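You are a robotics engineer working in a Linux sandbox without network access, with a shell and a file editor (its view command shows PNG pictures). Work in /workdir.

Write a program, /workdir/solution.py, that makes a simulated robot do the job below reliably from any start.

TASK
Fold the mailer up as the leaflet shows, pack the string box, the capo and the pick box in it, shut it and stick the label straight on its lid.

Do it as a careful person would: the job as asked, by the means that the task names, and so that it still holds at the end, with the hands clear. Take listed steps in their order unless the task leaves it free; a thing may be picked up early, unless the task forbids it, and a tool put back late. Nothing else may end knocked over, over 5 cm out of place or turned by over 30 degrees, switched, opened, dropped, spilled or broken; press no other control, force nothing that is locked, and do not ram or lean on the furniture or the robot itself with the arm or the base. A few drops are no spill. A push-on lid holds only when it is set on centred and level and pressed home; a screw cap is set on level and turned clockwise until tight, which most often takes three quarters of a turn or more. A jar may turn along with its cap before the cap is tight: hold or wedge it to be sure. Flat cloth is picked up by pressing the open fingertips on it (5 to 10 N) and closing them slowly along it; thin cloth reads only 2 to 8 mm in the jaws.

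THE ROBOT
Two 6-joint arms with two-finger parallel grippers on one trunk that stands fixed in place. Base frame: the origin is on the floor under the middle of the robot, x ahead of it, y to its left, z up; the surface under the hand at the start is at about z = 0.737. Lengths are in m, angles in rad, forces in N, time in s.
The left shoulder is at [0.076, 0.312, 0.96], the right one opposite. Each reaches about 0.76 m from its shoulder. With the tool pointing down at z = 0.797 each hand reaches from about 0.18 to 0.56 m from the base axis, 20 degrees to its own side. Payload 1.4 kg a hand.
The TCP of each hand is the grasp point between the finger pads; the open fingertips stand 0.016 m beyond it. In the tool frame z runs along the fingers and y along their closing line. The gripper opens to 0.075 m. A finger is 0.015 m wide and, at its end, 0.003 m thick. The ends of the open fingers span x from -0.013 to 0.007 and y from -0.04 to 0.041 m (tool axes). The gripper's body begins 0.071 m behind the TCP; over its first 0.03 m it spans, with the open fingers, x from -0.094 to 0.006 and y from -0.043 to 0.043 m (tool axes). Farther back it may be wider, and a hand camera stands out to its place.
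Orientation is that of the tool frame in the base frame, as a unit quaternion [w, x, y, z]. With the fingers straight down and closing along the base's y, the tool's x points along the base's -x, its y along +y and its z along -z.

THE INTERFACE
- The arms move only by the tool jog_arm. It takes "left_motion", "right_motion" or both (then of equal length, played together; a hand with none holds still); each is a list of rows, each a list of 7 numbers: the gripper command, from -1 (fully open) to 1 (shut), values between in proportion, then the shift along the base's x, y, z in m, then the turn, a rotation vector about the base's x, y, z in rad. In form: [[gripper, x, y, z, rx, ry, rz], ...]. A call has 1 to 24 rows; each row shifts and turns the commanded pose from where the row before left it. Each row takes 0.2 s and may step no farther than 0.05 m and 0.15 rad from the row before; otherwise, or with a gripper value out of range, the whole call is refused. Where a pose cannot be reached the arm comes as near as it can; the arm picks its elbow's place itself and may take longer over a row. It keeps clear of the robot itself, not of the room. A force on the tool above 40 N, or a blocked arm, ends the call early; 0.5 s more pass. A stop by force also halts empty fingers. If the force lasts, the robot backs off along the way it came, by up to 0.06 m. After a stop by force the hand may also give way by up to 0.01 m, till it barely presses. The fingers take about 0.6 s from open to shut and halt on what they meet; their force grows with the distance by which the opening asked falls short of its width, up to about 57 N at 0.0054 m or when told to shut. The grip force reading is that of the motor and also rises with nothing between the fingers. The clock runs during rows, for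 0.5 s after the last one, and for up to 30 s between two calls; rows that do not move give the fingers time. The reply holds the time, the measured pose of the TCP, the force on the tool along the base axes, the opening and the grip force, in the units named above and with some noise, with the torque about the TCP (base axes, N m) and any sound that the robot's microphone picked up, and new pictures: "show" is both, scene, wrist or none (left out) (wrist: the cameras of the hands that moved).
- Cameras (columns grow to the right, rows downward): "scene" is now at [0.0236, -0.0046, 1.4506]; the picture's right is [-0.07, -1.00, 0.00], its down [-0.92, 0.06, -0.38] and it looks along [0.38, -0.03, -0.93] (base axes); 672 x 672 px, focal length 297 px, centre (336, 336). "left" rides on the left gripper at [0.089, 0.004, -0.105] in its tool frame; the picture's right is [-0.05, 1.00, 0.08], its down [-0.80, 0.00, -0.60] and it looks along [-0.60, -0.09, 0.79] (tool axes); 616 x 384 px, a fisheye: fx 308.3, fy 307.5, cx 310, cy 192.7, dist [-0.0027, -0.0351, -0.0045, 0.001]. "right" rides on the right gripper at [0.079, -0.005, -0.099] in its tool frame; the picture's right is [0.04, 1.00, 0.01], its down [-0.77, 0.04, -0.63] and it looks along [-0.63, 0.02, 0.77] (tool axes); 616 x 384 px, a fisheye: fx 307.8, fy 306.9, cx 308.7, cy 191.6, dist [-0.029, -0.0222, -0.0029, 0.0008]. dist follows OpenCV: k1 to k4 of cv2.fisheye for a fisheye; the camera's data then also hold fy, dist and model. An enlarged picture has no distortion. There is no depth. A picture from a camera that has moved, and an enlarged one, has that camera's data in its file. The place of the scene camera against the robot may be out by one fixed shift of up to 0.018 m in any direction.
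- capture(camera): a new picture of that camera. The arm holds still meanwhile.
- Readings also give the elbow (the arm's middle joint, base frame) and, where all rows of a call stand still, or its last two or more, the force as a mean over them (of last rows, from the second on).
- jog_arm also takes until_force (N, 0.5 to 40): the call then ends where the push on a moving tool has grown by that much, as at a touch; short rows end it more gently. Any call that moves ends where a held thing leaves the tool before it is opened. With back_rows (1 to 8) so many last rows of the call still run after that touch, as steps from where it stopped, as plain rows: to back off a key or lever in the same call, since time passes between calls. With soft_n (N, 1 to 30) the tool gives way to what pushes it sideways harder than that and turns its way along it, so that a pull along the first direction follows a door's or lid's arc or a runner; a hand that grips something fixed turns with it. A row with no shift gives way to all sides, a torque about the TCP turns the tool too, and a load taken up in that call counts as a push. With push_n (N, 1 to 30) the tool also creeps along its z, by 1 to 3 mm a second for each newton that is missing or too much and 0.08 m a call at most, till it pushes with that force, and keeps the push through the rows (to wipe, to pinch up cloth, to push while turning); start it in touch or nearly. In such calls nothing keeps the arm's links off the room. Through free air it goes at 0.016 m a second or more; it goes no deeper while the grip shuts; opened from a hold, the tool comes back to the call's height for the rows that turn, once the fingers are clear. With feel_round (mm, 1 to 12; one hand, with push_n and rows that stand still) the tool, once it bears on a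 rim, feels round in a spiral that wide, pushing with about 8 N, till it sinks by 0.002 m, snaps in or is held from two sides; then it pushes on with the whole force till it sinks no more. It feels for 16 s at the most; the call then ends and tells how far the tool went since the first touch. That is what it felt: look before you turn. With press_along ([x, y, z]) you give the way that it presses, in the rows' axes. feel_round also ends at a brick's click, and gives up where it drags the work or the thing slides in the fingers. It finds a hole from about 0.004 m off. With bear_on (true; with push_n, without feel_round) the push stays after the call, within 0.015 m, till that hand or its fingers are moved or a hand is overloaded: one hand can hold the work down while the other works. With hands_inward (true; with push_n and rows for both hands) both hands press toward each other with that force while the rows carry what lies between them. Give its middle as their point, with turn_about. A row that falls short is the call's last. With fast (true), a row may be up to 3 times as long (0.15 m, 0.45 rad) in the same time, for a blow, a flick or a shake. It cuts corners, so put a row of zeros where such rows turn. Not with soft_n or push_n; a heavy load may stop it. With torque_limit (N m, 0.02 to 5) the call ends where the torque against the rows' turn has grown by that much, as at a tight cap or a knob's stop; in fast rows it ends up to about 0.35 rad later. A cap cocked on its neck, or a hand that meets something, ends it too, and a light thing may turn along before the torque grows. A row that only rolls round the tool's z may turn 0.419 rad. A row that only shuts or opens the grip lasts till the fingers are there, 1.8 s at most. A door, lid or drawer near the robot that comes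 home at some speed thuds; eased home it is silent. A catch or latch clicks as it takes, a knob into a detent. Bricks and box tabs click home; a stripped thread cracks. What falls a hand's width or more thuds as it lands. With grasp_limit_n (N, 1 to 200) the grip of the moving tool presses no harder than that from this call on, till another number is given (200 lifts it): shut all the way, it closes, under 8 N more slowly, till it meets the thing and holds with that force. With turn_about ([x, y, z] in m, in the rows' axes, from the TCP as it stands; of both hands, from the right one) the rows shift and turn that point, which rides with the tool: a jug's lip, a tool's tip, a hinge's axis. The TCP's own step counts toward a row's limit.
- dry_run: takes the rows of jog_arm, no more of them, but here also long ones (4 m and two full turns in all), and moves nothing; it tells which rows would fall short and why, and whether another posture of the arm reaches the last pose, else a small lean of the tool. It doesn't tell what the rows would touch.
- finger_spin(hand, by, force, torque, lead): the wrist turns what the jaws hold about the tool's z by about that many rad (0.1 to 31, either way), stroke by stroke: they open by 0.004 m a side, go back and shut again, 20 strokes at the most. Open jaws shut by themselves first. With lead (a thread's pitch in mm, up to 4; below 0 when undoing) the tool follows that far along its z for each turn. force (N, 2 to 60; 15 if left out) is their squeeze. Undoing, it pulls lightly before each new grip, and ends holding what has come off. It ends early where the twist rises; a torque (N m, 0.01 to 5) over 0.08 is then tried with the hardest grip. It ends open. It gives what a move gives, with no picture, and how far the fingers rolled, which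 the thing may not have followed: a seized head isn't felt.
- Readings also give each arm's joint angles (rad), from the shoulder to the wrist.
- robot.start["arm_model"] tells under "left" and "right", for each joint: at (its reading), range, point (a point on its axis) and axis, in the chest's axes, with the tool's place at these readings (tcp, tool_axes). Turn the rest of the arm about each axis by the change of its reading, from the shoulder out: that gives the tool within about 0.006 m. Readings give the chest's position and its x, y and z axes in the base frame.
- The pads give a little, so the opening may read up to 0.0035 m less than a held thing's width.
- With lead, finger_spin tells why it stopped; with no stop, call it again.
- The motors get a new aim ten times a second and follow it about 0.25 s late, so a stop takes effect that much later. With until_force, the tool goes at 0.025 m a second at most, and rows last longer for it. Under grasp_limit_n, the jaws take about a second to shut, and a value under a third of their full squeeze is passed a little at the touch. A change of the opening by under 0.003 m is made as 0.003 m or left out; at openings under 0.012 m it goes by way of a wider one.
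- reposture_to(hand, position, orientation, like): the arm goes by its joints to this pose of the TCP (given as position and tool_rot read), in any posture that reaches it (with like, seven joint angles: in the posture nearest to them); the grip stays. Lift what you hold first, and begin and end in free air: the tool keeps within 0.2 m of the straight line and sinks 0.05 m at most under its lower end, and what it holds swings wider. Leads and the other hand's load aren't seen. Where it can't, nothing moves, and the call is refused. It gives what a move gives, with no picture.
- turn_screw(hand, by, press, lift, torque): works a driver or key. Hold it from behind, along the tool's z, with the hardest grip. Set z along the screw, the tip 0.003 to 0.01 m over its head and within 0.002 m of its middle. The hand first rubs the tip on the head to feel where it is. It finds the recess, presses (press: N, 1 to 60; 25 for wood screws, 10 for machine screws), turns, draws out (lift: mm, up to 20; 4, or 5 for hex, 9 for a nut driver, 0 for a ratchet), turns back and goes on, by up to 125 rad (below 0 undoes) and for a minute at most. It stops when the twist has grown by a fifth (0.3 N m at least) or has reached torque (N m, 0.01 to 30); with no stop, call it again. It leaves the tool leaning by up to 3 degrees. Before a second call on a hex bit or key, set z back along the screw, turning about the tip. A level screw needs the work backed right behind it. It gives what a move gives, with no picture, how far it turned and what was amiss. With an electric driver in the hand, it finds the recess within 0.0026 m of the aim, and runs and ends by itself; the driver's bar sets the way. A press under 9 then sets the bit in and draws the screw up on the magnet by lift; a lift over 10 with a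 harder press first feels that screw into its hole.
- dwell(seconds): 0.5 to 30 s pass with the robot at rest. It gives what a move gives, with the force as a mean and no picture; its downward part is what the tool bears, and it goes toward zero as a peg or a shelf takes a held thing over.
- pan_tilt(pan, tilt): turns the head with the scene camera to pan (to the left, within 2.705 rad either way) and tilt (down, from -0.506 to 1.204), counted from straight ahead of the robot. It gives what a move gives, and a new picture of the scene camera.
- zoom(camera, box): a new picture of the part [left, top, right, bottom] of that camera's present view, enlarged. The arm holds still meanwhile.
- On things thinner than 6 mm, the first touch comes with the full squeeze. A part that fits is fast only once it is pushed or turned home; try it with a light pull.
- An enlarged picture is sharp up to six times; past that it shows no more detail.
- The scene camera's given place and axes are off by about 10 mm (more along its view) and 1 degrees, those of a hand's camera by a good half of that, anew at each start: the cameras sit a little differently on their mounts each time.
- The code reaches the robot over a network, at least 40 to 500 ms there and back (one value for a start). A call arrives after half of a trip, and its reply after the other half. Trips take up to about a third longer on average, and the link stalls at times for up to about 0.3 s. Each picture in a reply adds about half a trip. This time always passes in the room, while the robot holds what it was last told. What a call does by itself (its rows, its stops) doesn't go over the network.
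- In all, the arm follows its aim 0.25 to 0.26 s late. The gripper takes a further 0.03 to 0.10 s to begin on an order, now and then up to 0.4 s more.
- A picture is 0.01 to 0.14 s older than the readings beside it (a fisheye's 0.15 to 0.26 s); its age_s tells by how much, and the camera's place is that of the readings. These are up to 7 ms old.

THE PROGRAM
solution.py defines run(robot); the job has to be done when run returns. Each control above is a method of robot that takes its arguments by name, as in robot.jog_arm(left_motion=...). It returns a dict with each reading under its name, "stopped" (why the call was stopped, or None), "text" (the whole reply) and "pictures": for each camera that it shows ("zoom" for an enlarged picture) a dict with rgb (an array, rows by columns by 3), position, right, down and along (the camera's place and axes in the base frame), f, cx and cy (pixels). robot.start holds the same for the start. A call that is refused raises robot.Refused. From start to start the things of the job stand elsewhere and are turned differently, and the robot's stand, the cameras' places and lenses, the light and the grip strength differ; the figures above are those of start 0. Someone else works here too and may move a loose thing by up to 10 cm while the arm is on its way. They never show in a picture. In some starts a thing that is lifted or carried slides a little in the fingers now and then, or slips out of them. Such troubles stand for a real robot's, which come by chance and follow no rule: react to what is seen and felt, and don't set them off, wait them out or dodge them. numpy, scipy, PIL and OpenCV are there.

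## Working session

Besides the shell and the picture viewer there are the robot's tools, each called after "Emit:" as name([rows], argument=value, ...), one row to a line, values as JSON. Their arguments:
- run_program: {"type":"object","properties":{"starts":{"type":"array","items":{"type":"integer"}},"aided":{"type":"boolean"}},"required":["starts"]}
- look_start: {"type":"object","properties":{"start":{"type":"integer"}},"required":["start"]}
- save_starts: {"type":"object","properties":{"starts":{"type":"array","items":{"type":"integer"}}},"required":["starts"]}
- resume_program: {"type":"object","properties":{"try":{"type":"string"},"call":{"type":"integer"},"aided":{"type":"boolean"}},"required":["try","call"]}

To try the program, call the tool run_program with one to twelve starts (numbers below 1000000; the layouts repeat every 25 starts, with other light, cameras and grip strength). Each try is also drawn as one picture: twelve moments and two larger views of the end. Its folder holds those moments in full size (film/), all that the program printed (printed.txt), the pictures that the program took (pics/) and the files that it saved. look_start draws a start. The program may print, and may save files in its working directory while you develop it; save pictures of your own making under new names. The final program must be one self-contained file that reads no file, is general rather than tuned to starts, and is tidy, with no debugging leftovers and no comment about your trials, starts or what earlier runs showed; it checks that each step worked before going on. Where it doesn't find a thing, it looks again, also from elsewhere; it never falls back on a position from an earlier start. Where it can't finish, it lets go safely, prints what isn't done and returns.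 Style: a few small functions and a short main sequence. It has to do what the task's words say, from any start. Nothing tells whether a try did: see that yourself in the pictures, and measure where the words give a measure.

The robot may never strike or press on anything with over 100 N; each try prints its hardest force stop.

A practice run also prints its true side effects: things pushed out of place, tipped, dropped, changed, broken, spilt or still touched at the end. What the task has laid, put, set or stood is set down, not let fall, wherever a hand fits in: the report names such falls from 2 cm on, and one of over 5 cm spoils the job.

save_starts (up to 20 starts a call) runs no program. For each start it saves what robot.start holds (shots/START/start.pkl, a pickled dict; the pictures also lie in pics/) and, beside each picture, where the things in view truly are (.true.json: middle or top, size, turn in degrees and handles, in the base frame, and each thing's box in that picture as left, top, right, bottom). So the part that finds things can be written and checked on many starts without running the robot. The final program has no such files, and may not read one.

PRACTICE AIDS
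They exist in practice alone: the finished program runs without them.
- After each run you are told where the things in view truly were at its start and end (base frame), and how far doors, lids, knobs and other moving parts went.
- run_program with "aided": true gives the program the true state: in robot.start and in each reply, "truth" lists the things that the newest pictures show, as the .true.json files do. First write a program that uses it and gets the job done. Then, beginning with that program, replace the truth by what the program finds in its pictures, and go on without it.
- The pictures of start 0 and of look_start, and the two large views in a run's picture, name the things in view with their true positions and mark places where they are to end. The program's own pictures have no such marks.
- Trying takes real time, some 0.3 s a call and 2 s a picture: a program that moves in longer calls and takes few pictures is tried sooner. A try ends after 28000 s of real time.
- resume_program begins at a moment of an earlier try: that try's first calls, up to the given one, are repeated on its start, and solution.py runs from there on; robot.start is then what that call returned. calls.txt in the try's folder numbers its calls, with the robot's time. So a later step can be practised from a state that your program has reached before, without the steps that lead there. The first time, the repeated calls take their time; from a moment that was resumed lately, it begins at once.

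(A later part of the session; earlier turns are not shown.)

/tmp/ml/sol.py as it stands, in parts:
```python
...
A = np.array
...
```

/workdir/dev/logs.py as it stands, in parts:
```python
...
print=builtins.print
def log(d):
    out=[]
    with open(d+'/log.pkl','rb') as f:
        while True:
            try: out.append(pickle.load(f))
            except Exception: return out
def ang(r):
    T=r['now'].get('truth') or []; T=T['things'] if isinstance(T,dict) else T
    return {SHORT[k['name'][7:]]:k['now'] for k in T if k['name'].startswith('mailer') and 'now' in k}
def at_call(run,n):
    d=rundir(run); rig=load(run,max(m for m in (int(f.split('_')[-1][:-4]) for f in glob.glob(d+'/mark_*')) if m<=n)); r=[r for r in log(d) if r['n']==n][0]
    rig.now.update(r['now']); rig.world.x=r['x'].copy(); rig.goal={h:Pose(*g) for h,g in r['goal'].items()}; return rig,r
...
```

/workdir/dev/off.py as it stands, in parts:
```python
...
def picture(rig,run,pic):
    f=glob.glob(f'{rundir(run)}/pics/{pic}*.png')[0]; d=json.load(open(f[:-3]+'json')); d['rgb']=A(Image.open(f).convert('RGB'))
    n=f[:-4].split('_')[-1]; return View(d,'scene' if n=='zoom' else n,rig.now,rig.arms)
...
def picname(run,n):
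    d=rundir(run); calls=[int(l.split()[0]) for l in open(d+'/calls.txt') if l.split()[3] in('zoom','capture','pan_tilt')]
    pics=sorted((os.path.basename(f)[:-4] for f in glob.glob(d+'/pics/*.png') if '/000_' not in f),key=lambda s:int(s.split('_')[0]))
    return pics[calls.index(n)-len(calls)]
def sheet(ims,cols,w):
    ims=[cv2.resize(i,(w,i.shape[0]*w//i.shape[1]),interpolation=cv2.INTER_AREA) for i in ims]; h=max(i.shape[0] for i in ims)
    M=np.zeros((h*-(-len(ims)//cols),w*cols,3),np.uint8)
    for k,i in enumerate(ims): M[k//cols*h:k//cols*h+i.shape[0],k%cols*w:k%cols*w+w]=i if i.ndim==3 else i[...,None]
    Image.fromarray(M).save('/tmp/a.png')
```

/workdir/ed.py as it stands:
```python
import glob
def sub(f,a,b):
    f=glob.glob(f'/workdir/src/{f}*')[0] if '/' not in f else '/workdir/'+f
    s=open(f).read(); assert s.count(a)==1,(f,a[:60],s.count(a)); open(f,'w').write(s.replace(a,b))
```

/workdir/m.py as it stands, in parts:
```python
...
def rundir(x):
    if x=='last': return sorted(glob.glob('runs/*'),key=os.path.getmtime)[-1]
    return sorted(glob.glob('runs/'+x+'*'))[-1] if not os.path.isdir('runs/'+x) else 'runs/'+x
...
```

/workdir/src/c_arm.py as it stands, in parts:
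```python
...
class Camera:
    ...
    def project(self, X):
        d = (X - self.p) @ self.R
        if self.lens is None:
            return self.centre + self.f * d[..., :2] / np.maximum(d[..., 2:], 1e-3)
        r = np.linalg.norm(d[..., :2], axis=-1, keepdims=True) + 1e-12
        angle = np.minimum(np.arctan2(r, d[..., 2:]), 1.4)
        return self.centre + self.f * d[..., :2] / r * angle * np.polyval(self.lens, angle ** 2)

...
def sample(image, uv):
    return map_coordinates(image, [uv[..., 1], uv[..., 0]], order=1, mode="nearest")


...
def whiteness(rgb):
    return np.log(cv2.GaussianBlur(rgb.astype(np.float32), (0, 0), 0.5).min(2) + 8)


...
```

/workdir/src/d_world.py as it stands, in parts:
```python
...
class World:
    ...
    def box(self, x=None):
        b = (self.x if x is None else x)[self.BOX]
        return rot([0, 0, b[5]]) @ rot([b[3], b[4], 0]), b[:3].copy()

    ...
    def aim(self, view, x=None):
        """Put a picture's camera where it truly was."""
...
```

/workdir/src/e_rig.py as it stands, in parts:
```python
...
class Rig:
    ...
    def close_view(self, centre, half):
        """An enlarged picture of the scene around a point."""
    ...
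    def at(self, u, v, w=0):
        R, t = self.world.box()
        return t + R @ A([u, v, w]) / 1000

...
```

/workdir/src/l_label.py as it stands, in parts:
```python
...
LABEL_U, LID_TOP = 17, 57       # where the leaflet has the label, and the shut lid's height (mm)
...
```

```bash
cd /workdir && cat src/j_pack.py src/l_label.py; cat dev/logs.py | head -120
```

```text
# ---------------------------------------------------------------- packing

SLOT = {"string box": 52, "capo": -2, "pick box": -54}      # where each thing goes, along u (mm)


def pick_options(thing):
    """Ways to take a thing by its sides; off its middle or with a narrow opening they need less room."""
    middle, axes, half = thing
    for quarter, lean, side, along, spare in product(range(4), (-30, -15, 0, 15, 25, 35), (0, -7, 7, -14, 14), (0, -0.45, 0.45), (26, 12)):
        width, base = 2 * half[1 - quarter % 2], axes @ rot(UP * quarter * np.pi / 2)
        grip = Pose(middle + base @ [along * half[quarter % 2], 0, 0.007 - half[2]], rot(base[:, 0] * rad(side)) @ base @ rot([0, -rad(lean), 0]) @ DOWN)
        ready = grip.moved(gap=min(width + spare / 1000, OPEN))
        if width < 0.063:
            yield (lean / 25) ** 2 + (side / 5) ** 2 + 3 * (quarter % 2) + 15 * abs(along) + (26 - spare) / 3, Way(
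                near=[ready.moved(UP * h) for h in (0.075, 0.022)], take=[ready, grip], lift=[grip.moved(UP * h) for h in (0.025, 0.085)])


def place_options(rig, thing, grip, u):
    """Ways to set a thing that is held in this grip down in the mailer, its length from front to back."""
    across, level = np.arctan2(*(rig.way(0, 1) @ thing.axes)[1::-1]), unit(grip.R[:, 1] * LEVEL)
    width, upright = 2 * thing.half @ np.abs(level @ thing.axes), rot(np.cross(grip.R[:, 1], level)) @ grip.R
    for v, turn in product((4, -4, -12), (rot(UP * across), rot(UP * (across + np.pi)))):
        place = Pose(rig.at(u, v, CARD + 7 + abs(u) / 25) + turn @ (grip.p - thing.middle) * LEVEL, rot(rig.way(0, -1) * u / 440) @ turn @ upright)
        if v - thing.half[0] * 1000 > -48:
            yield (4 - v) / 10, Way(near=[place.moved(UP * h) for h in (0.08, 0.026)], lower=[place],
                                    leave=[place.moved(UP * h, gap=width + 0.007) for h in (0, 0.07)])


def packing_plans(rig, name):
    """Costs, hands and ways to take a thing so that it can be set down in the mailer, where that is now or after a move."""
    things, card, plans = rig.obstacles, rig.world.card(), []
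    rig.obstacles, picks = {k: things[k] for k in things if k not in (name, "tray")}, list(pick_options(things[name]))
    for hand in HANDS:
        costs, (R, t) = rig.rate(hand, picks, card)[0], motion(rig.world.place(), FOR_SIDES - [0, 0.08 * SIDE[hand], 0])
        for k in np.argsort(costs)[:min(150, np.isfinite(costs).sum())]:
            places = list(place_options(rig, things[name], picks[k][1].take[1], SLOT[name]))
            elsewhere = rig.rate(hand, [(dislike + 15, way.carried(R, t)) for dislike, way in places], card @ R.T + t)[0].min()
            plans.append((costs[k] + min(rig.rate(hand, places, card)[0].min(), elsewhere, 200), hand, picks[k][1]))
    rig.obstacles = things
    return plans


def check_grip(rig, hand):
    if rig.gap(hand) < 0.015:
        raise Trouble("the fingers are empty")


def pick_up(rig, name, hand, way):
    """Take a thing, if the hand's camera sees it where it was; gives the way that the hand took."""
    thing = rig.obstacles[name]
    rig.travel({hand: way[0]})
    seen = find_item(name, rig.view(hand), thing.middle * LEVEL + rig.at(0, 0) * UP, 0.08)
    make_sure(rig, is_near(seen, thing), thing.middle)
    way = way.carried(np.eye(3), ((seen or thing).middle - thing.middle) * LEVEL)
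    rig.move({hand: way.near})
    rig.settle(hand)
    rig.move({hand: way.take[:1]}, step=0.012)
    if rig.miss(hand)[2] < -0.01:
        raise Trouble("a finger comes down on something")
    rig.move({hand: way.take[1:]}, wait=6, grasp_limit_n=10)
    rig.move({hand: way.lift}, step=0.02)
    check_grip(rig, hand)
    return way


def put_one_in(rig):
    """Pack the next thing, or a later one if that is much easier to take."""
    plans = [(cost + 6 * k, name, hand, way) for k, name in enumerate(SLOT) if name in rig.obstacles for cost, hand, way in packing_plans(rig, name)]
    if not plans:
        raise Trouble("no hand reaches what is left")
    _, name, hand, pick = min(plans, key=lambda plan: plan[0])
    thing = rig.obstacles[name]
    place = make_room(rig, lambda: {hand: (list(place_options(rig, thing, pick.take[1], SLOT[name])), rig.world.card())}, FOR_SIDES)[hand]
    pick = pick_up(rig, name, hand, pick)
    try:
        rig.travel({hand: place[0]}, thing.half[0])
        check_mailer(rig)
    except Trouble:
        rig.travel({hand: pick[-1]}, thing.half[0])
        rig.move({hand: pick[::-1]}, step=0.012)
        raise
    rig.move({hand: place.near}, step=0.02)
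    rig.settle(hand)
    check_grip(rig, hand)
    rig.move({hand: place.lower}, step=0.01)
    rig.move({hand: place.leave}, step=0.015)
    rig.obstacles[name] = thing._replace(middle=place.lower[0].p)


def shows_in_slot(rig, name, view):
    """Whether a thing's colour stands out at its place in the mailer."""
    slot = A([rig.at(SLOT[name] + u, v, 22) for u, v in product(range(-24, 25, 2), repeat=2)])
    low, high = np.percentile(sample(tint(name, view), view.project(slot)), (7, 93))
    return high > max(0.03, low + 0.28)


def pack(rig):
    things = rig.obstacles

    def all_are_in(_):
        look(rig)
        view = rig.close_view(rig.at(0, 0), 0.15)
        for name in [name for name in SLOT if name in things]:
            if shows_in_slot(rig, name, view):
                del things[name]
            else:
                things[name] = locate(rig, name, things[name].middle)
        return not things.keys() & SLOT
    all_are_in(0)
    persist(rig, "packing", lambda _: put_one_in(rig), all_are_in, 10)
    rig.world.packed = True
# ---------------------------------------------------------------- the label

LABEL_U, LID_TOP = 17, 57       # where the leaflet has the label, and the shut lid's height (mm)


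def peel_options(label):
    """Ways to take the label by the edge that stands up from the feeder."""
    edge = Hinge(label.middle - 0.025 * label.axes[:, 0], label.axes[:, 1], -label.axes[:, 0])
    for angle, lean in product((35, 40, 44, 48, 52), (0, -8, 8, 16, 24, 32, 40)):
        grip = Pose(edge.at(5, 35), edge.tool(angle, lean, -1))
        ready = grip.moved(gap=0.062 * np.sin(rad(angle)))
        yield ((angle - 35) / 4) ** 2 + abs(lean) / 4, Way(
            near=[ready.back(0.04), ready.back(0.003)], take=[grip.moved(gap=0.02), grip], peel=[grip.moved(UP * 0.1)])


def lay_options(rig, grip, label):
    """Ways to lay the held label on the lid, far end first, and to draw the fingers off its near end."""
    square = rig.world.box()[0] @ rot(UP * np.pi / 2) @ label.axes.T @ grip.R
    for tilt in (50, 42, 34):
        R = rot(rig.way(1, 0) * (rad(tilt) - np.arctan2(square[:, 2] @ rig.way(0, 1), -square[2, 2]))) @ square
        lay = [Pose(rig.at(LABEL_U, 46 - r * np.cos(a), LID_TOP + r * np.sin(a)), R) for a, r in np.linspace((rad(92 - tilt), 77), (rad(4), 73), 6)]
        free = lay[-1].moved(R[:, 1] * np.sign(R[2, 1]) * 0.006, gap=0.012)
        yield (50 - tilt) / 4, Way(near=[lay[0].moved(UP * h) for h in (0.07, 0.015)], lay=lay, open=[free],
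                                   leave=[free.moved(rig.way(0, -1) * 0.044), free.moved(rig.way(0, -1) * 0.044 + UP * 0.03)])


def peel_label(rig, way):
    label = rig.obstacles["label"]
    rig.travel({RIGHT: way[0]})
    seen = find_label(rig.view(RIGHT), label.middle * LEVEL + rig.at(0, 0) * UP, 0.1)
    make_sure(rig, is_near(seen, label), label.middle)
    rig.move({RIGHT: way.near}, step=0.012)
    rig.settle(RIGHT)
    rig.move({RIGHT: way.take}, wait=4, grasp_limit_n=200)
    rig.move({RIGHT: way.peel}, step=0.006)
    if rig.gap(RIGHT) < 0.0001:
        raise Trouble("it is not in the fingers")


def stick_label(rig):
    world, things = rig.world, rig.obstacles
    label, feeder = things.pop("label"), things.pop("feeder")
    try:
        peel = rig.best({RIGHT: (list(peel_options(label)), world.card())})[RIGHT]
    finally:
        things.update(label=label, feeder=feeder)

    def plans():
        return {RIGHT: (list(lay_options(rig, peel.take[-1], label)), world.card(LID + ["front"])),
                LEFT: (pin_options(rig, [(0, LABEL_U, 25)], 6, LID_TOP), world.card())}
    make_room(rig, plans, FOR_LID)
    peel_label(rig, peel)
    world.find(rig.close_view(rig.at(0, 0), 0.25))
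    ways = rig.best(plans())
    rig.travel({RIGHT: ways[RIGHT][0]}, 0.07)
    rig.move({RIGHT: ways[RIGHT].near}, step=0.012)
    rig.settle(RIGHT)
    rig.move({RIGHT: ways[RIGHT].lay}, step=0.005)
    rig.travel({LEFT: ways[LEFT][0]})
    take_hold(rig, {LEFT: ways[LEFT]})
    rig.move({RIGHT: ways[RIGHT].open}, wait=3)
    rig.move({RIGHT: ways[RIGHT].leave}, step=0.005)


def press_label(rig):
    """Press the label down all over, from the end that stuck first."""
    hand = nearer_hand(rig)
    options = [((tilt / 25) ** 2, Way(presses=[press[k] for v, u in product((38, 19, 0, -19, -38), (-17, 17))
                                               for press in [pressing(rig.at(LABEL_U + u, v, LID_TOP), R, 5)] for k in (0, 1, 2, 1, 0)]))
               for tilt, R in LEANS[::3]]
    way = rig.best({hand: (options, rig.world.card())})[hand]
    rig.travel({hand: way[0]})
    rig.move({hand: way}, step=0.007)
    rig.park()


def label_lid(rig):
    def is_on(_):
        look(rig)
        if find_label(rig.close_view(rig.at(0, 0), 0.16), rig.at(0, 0, LID_TOP) - UP * LABEL_HEIGHT, 0.13):
            return True
        note_label(rig, locate(rig, "label", rig.obstacles["label"].middle))
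    is_on(0)
    persist(rig, "sticking the label on", lambda _: stick_label(rig), is_on)
    press_label(rig)
exec(open('/workdir/dev/off.py').read())
print=builtins.print
def log(d):
    out=[]
    with open(d+'/log.pkl','rb') as f:
        while True:
            try: out.append(pickle.load(f))
            except Exception: return out
def ang(r):
    T=r['now'].get('truth') or []; T=T['things'] if isinstance(T,dict) else T
    return {SHORT[k['name'][7:]]:k['now'] for k in T if k['name'].startswith('mailer') and 'now' in k}
def at_call(run,n):
    d=rundir(run); rig=load(run,max(m for m in (int(f.split('_')[-1][:-4]) for f in glob.glob(d+'/mark_*')) if m<=n)); r=[r for r in log(d) if r['n']==n][0]
    rig.now.update(r['now']); rig.world.x=r['x'].copy(); rig.goal={h:Pose(*g) for h,g in r['goal'].items()}; return rig,r
def nearest(rig,h):
    p,R=_pose(rig,h); out=[]
    for name,(Q,t) in rig.world.panels().items():
        X=(PANEL_POINTS[name]@Q.T+t-p)@R
        d=[np.linalg.norm(np.maximum(np.maximum(b.min(0)-X,X-b.max(0)),0),axis=1).min() for b in hand_blocks(rig.gap(h))]
        if min(d)<.012: out.append('%s %.0f/b%d'%(name,min(d)*1000,np.argmin(d)))
    c=rig.arms[h].balls(rig.arms[h].inverse(p,R)[None],A([rig.gap(h)]))[0]
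    for name,b in rig.obstacles.items():
        D=b.distance(c)-RADII
        if D.min()<.02: out.append('%s %.0f/%d'%(name,D.min()*1000,D.argmin()))
    return describe(rig,Pose(p,R))+' '+' '.join(out)
```

```bash
cd /workdir && sed -n '/def likely_slides/,/def see_fingertips/p' src/d_world.py; sed -n '/^def persist/,/^def /p' src/*.py; cat dev/off.py | head -80
```

```text
    def likely_slides(self, view, far):
        """A few unlike moves on the table, of up to so many mm, after which the mailer fits a picture well."""
        slides = A(list(product(*[range(-far, far + 1, 20)] * 2, range(-150, 151, 30))))
        scores = self.scores(view, slides @ self.SLIDES)
        for _ in range(6):
            best = slides[scores.argmax()]
            scores[np.abs(slides - best).max(1) < 35] = -np.inf
            yield best @ self.SLIDES

    def nudge(self, view, ways, scales):
        """Search along each of these ways through the state in turn, in ever finer steps."""
        for scale, way in product(scales, ways):
            steps = np.arange(-4, 5) * scale
            self.search(view, np.outer(steps, way), 0.5 * np.abs(steps))

    def bending(self, **degrees):
        """The change of the state that bends these creases by so much."""
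        return np.r_[np.zeros(self.FOLDS.start), rad([degrees.get(name, 0) for name in CREASES])]

    def search_folds(self, view, choices):
        """Of the angles to choose from for each crease, take those that best fit a picture."""
        bends = A(list(product(*choices.values()))) - [self.angle(name) for name in choices]
        self.search(view, [self.bending(**dict(zip(choices, bend))) for bend in bends], 0.2 * np.abs(bends).sum(1))

    def raised(self):
        return [name for name, (R, t) in self.panels().items() if (PANEL_POINTS[name] @ R[2] + t[2]).max() > self.box()[1][2] + 0.007]

    def bend_to(self, view, searches, slides, scales):
        """Fit the raised panels to a picture near their angles, after choosing from the angles that the searches hold."""
        for choices in searches:
            self.search_folds(view, choices)
        loose = [name for name in self.raised() if name not in self.locked]
        bends = [self.bending(**{name: 1}) for name in loose] + [
            self.bending(**{"outer" + end: 1, "top" + end: -1.4}) for end in "LR" if "outer" + end in loose]
        self.nudge(view, [*bends, *slides], scales)

    def find(self, view, *searches, slides=(), least=0.55):
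        """Find the mailer near its place, or near where one of these slides takes it."""
        self.expect(**self.locked)
        start, found = self.x, []
        for slide, folds_first in product([0, *slides], (False, True)):
            self.x = start + slide
            if folds_first:
                self.bend_to(view, searches, [], (5,))
            self.nudge(view, self.SLIDES, (8, 6, 4, 3, 2, 1.5, 1))
            self.bend_to(view, searches, self.SLIDES / 2, (5, 2, 1))
            found, self.x = found + [self.x - start], start
        self.search(view, found)
        self.reset(self.FOLDS, self.x[self.FOLDS], rad(1.5) * np.isin(CREASES, self.raised()))
        self.loosen()
        return self.see(view, WIDE[3:], least=least) or self.see(view, WIDE, least=0.65)

    def see_fingertips(self, views):
def persist(rig, what, step, is_done, tries=4):
    """Take a step until it is seen to be done. Both are told how often it has been taken before."""
    rig.snags, rig.doubts, failures = {h: [] for h in HANDS}, [], 0
    while failures < tries and len(rig.doubts) < 12:
        try:
            step(failures)
        except Trouble as trouble:
            print(f"{what}: {trouble}")
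            failures -= isinstance(trouble, Doubt)
            for hand in set(HANDS) - set(rig.exits):
                draw_back(rig, hand)
        let_go(rig)
        if is_done(max(failures, 0)):
            return
        failures += 1
    raise Trouble(f"{what} does not work")
# ---------------------------------------------------------------- front and back walls

FORE = {"front": -1, "back": 1}
FINGER_EDGES = np.concatenate([np.linspace(b[k], b[k + 4], 12) for b in hand_blocks(0)[:2] for k in range(12)])


def prise_way(hinge, radius, angle, lean, camera, grip):
"""offline: load src + dbg, restore a mark, load a picture as a View"""
import sys,glob,json,pickle,zlib,base64,os
sys.path.insert(0,'/workdir'); sys.path.insert(0,'/workdir/dev')
from PIL import Image
from m import rundir
from mock import Mock
exec(compile(''.join(open(f).read()+'\n' for f in sorted(glob.glob('/workdir/src/*.py')))+open('/workdir/dev/dbg.py').read(),'all','exec'))
def load(run,name):
    global STATE
    d=rundir(run) if run!='mock' else '/tmp/mock'
    STATE=[base64.b64encode(zlib.compress(open(f'{d}/mark_{name}.pkl','rb').read()))]; r=restore(Mock(int(d.split('start')[-1])%25 if run!='mock' else 13)); r.offline=1; return r
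def picture(rig,run,pic):
    f=glob.glob(f'{rundir(run)}/pics/{pic}*.png')[0]; d=json.load(open(f[:-3]+'json')); d['rgb']=A(Image.open(f).convert('RGB'))
    n=f[:-4].split('_')[-1]; return View(d,'scene' if n=='zoom' else n,rig.now,rig.arms)
def mockrig(n):
    rig=RIG[0]=Rig(Mock(n)); rig.stage=''; mock_bearings(rig); return rig
def records(run):
    out=[]
    with open(rundir(run)+'/data.pkl','rb') as f:
        while True:
            try: out.append(dict(pickle.load(f),run=run))
            except EOFError: return out
def stage(rig,r):
    rig.now.update(r['now']); rig.world.x,rig.world.P=r['x'].copy(),r['P'].copy(); rig.n=r['n']; v=rig.world.aim(picture(rig,r['run'],picname(r['run'],r['n'])))
    if v.name=='scene' and not os.environ.get('NOBD'):
        h=head_of(rig,r['run']); v.card=h.card; v.room=cv2.remap(h.room,((np.stack(np.meshgrid(*map(np.arange,v.rgb.shape[1::-1])),-1)-v.centre)/v.f*h.f+h.centre).astype(np.float32),None,cv2.INTER_LINEAR)
    return v
HEADS={}
def head_of(rig,run):
    if run in HEADS: return HEADS[run]
    d=rundir(run); m=sorted(int(f.split('_')[-1][:-4]) for f in glob.glob(d+'/mark_*'))[1]; keep=RIG[0],dict(TRUTH); r=load(run,m); RIG[0]=keep[0]; TRUTH.update(keep[1])
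    calls=[l.split() for l in open(d+'/calls.txt')][:m]
    ref=picname(run,[int(c[0]) for c in calls if c[3]=='capture'][-1])
    if 'scene' in ref: h=picture(r,run,ref)
    else:
        h=picture(r,run,picname(run,[int(c[0]) for c in calls if c[3]=='pan_tilt'][-1])); w=picture(r,run,picname(run,m))
        uv=(np.stack(np.meshgrid(*map(np.arange,h.rgb.shape[1::-1])),-1)-h.centre)/h.f*w.f+w.centre; ins=w.sees(uv,0)
        h.rgb=np.where(ins[...,None],cv2.remap(w.rgb,uv.astype(np.float32),None,cv2.INTER_LINEAR),h.rgb)
    r.view=lambda n:h; h.blank=cv2.resize(r.world.sketch(h)[..., 0], h.rgb.shape[1::-1]); note_colours(r)
    HEADS.clear(); HEADS[run]=r.head; return r.head
def picname(run,n):
    d=rundir(run); calls=[int(l.split()[0]) for l in open(d+'/calls.txt') if l.split()[3] in('zoom','capture','pan_tilt')]
    pics=sorted((os.path.basename(f)[:-4] for f in glob.glob(d+'/pics/*.png') if '/000_' not in f),key=lambda s:int(s.split('_')[0]))
    return pics[calls.index(n)-len(calls)]
def sheet(ims,cols,w):
    ims=[cv2.resize(i,(w,i.shape[0]*w//i.shape[1]),interpolation=cv2.INTER_AREA) for i in ims]; h=max(i.shape[0] for i in ims)
    M=np.zeros((h*-(-len(ims)//cols),w*cols,3),np.uint8)
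    for k,i in enumerate(ims): M[k//cols*h:k//cols*h+i.shape[0],k%cols*w:k%cols*w+w]=i if i.ndim==3 else i[...,None]
    Image.fromarray(M).save('/tmp/a.png')
```

```bash
cd /workdir && cat > /tmp/f1.py <<'E'
exec(open('/workdir/dev/logs.py').read())
ims=[]
for run,ns in (('120_start66',(807,734,764)),('120_start8',(789,)),('120_start73',(825,)),('120_start54',(775,)),('118_start20',(748,)),('118_start3',(744,)),('120_start67',(974,1056))):
    d=rundir(run); L={r['n']:r for r in log(d)}
    for n in ns:
        rig,r=at_call(run,n); v=rig.world.aim(picture(rig,run,picname(run,n)))
        U,V=np.arange(-110,110.1,.5),np.arange(-75,75.1,.5)
        R,t=rig.world.box(); G=np.stack(np.meshgrid(U,V,56),-1)[:,:,0]/1000@R.T+t
        uv=v.project(G); ims.append(cv2.remap(v.rgb,uv.astype(np.float32),None,cv2.INTER_LINEAR)[::-1])
        W=whiteness(v.rgb)
        def low(us): return A([[sample(W,v.project(A([rig.at(s*u,vv,56) for u in us]))).min() for vv in range(-50,51,5)] for s in (-1,1)])
        D=low(np.arange(76,81.1,.5))-low(np.arange(84,94.1,.5))
        print(run,n,np.round(np.percentile(D,(0,10,25,50)),2), ang(r).get('lid'))
sheet(ims,3,440)
E
python3 /tmp/f1.py
```

```text
120_start66 807 [0.9 1.  1.1 1.7] None
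120_start66 734 [-1.6 -0.1  0.   0.4] None
120_start66 764 [-0.5 -0.  -0.   0.1] 55.0
120_start8 789 [1.1 1.2 1.3 1.3] None
120_start73 825 [1.1 1.2 1.3 1.4] None
120_start54 775 [0.7 0.8 1.  1.4] None
118_start20 748 [1.1 1.1 1.3 1.6] None
118_start3 744 [1.  1.2 1.3 1.5] None
120_start67 974 [-0.9 -0.2 -0.1 -0. ] None
120_start67 1056 [-0.2 -0.1 -0.1 -0. ] None
```

View /tmp/a.png

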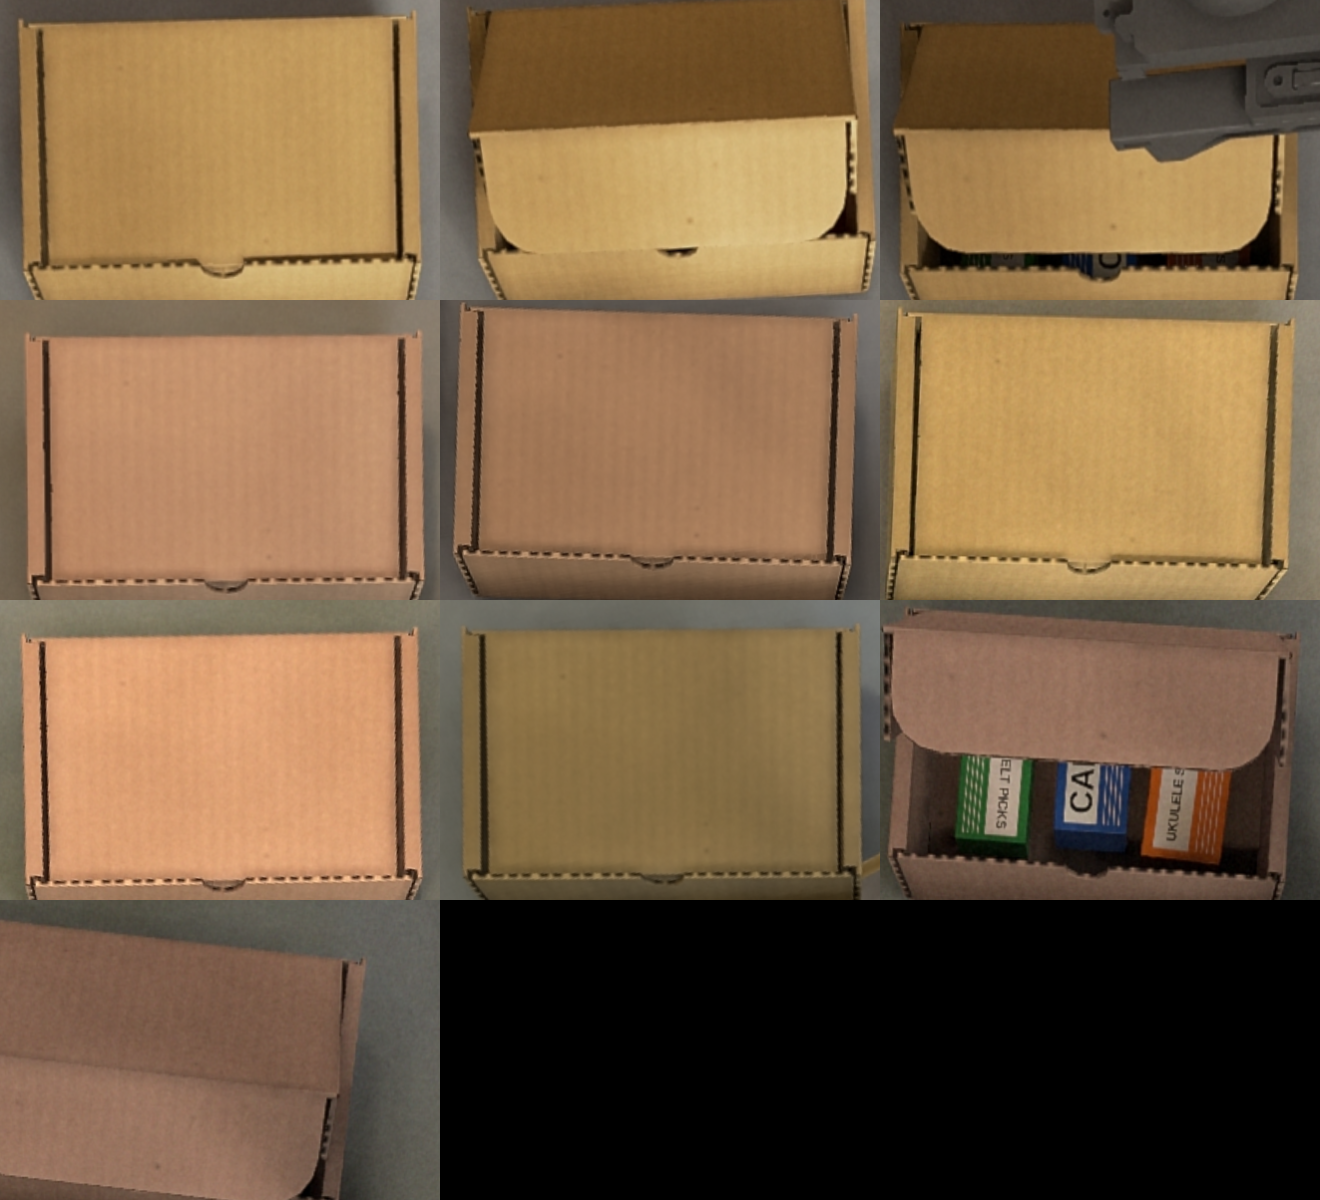

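```bash
cd /workdir && cat > /tmp/e1.py <<'E'
from ed import sub
sub('k_', '''def shut_lid(rig):''', '''def is_flush(rig):
    """Whether the lid lies flush, so that a dark slit runs all along each of its sides."""
    view = rig.close_view(rig.at(0, 0), 0.15)
    across = A([[rig.at(s * u, v, LID_TOP) for u in np.arange(75, 103, 0.5)] for s, v in product((-1, 1), range(-45, 46, 5))])
    light = sample(whiteness(view.rgb), view.project(across))
    return np.percentile((np.minimum(light[:, :-16], light[:, 16:]) - light[:, 8:-8]).max(1), 10) > 0.35


def shut_lid(rig):''')
E
PYTHONPATH=. python3 /tmp/e1.py
cat > /tmp/f1.py <<'E'
exec(open('/workdir/dev/logs.py').read())
ims=[]
for run,ns in (('120_start66',(807,734,764)),('120_start8',(789,)),('120_start73',(825,)),('120_start54',(775,)),('118_start20',(748,)),('118_start3',(744,)),('120_start67',(974,1056))):
    d=rundir(run); L={r['n']:r for r in log(d)}
    for n in ns:
        rig,r=at_call(run,n); v=rig.world.aim(picture(rig,run,picname(run,n)))
        o=[]
        for du,dv in ((0,0),(7,0),(-7,0),(0,10),(0,-10)):
            across = A([[rig.at(du+s * u, vv+dv, LID_TOP) for u in np.arange(75, 103, 0.5)] for s, vv in product((-1, 1), range(-45, 46, 5))])
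            light = sample(whiteness(v.rgb), v.project(across))
            o.append('%.2f'%np.percentile((np.minimum(light[:, :-16], light[:, 16:]) - light[:, 8:-8]).max(1), 10))
        print(run,n,o)
E
python3 /tmp/f1.py; grep -n "shows_in_slot" dev/*.py
```

```text
120_start66 807 ['0.95', '0.95', '0.95', '0.94', '0.93']
120_start66 734 ['0.07', '0.07', '0.03', '0.07', '0.07']
120_start66 764 ['0.05', '0.03', '0.08', '0.03', '0.05']
120_start8 789 ['1.18', '1.18', '1.15', '1.15', '1.19']
120_start73 825 ['1.13', '1.08', '1.13', '1.14', '1.02']
120_start54 775 ['0.96', '0.03', '0.96', '0.95', '0.93']
118_start20 748 ['1.10', '1.10', '1.10', '1.07', '1.10']
118_start3 744 ['1.12', '1.12', '1.12', '1.16', '1.09']
120_start67 974 ['0.04', '0.04', '0.06', '0.04', '0.04']
120_start67 1056 ['0.02', '0.02', '0.02', '0.02', '0.02']
dev/dbg.py:232:@wrap(None,'shows_in_slot')
```

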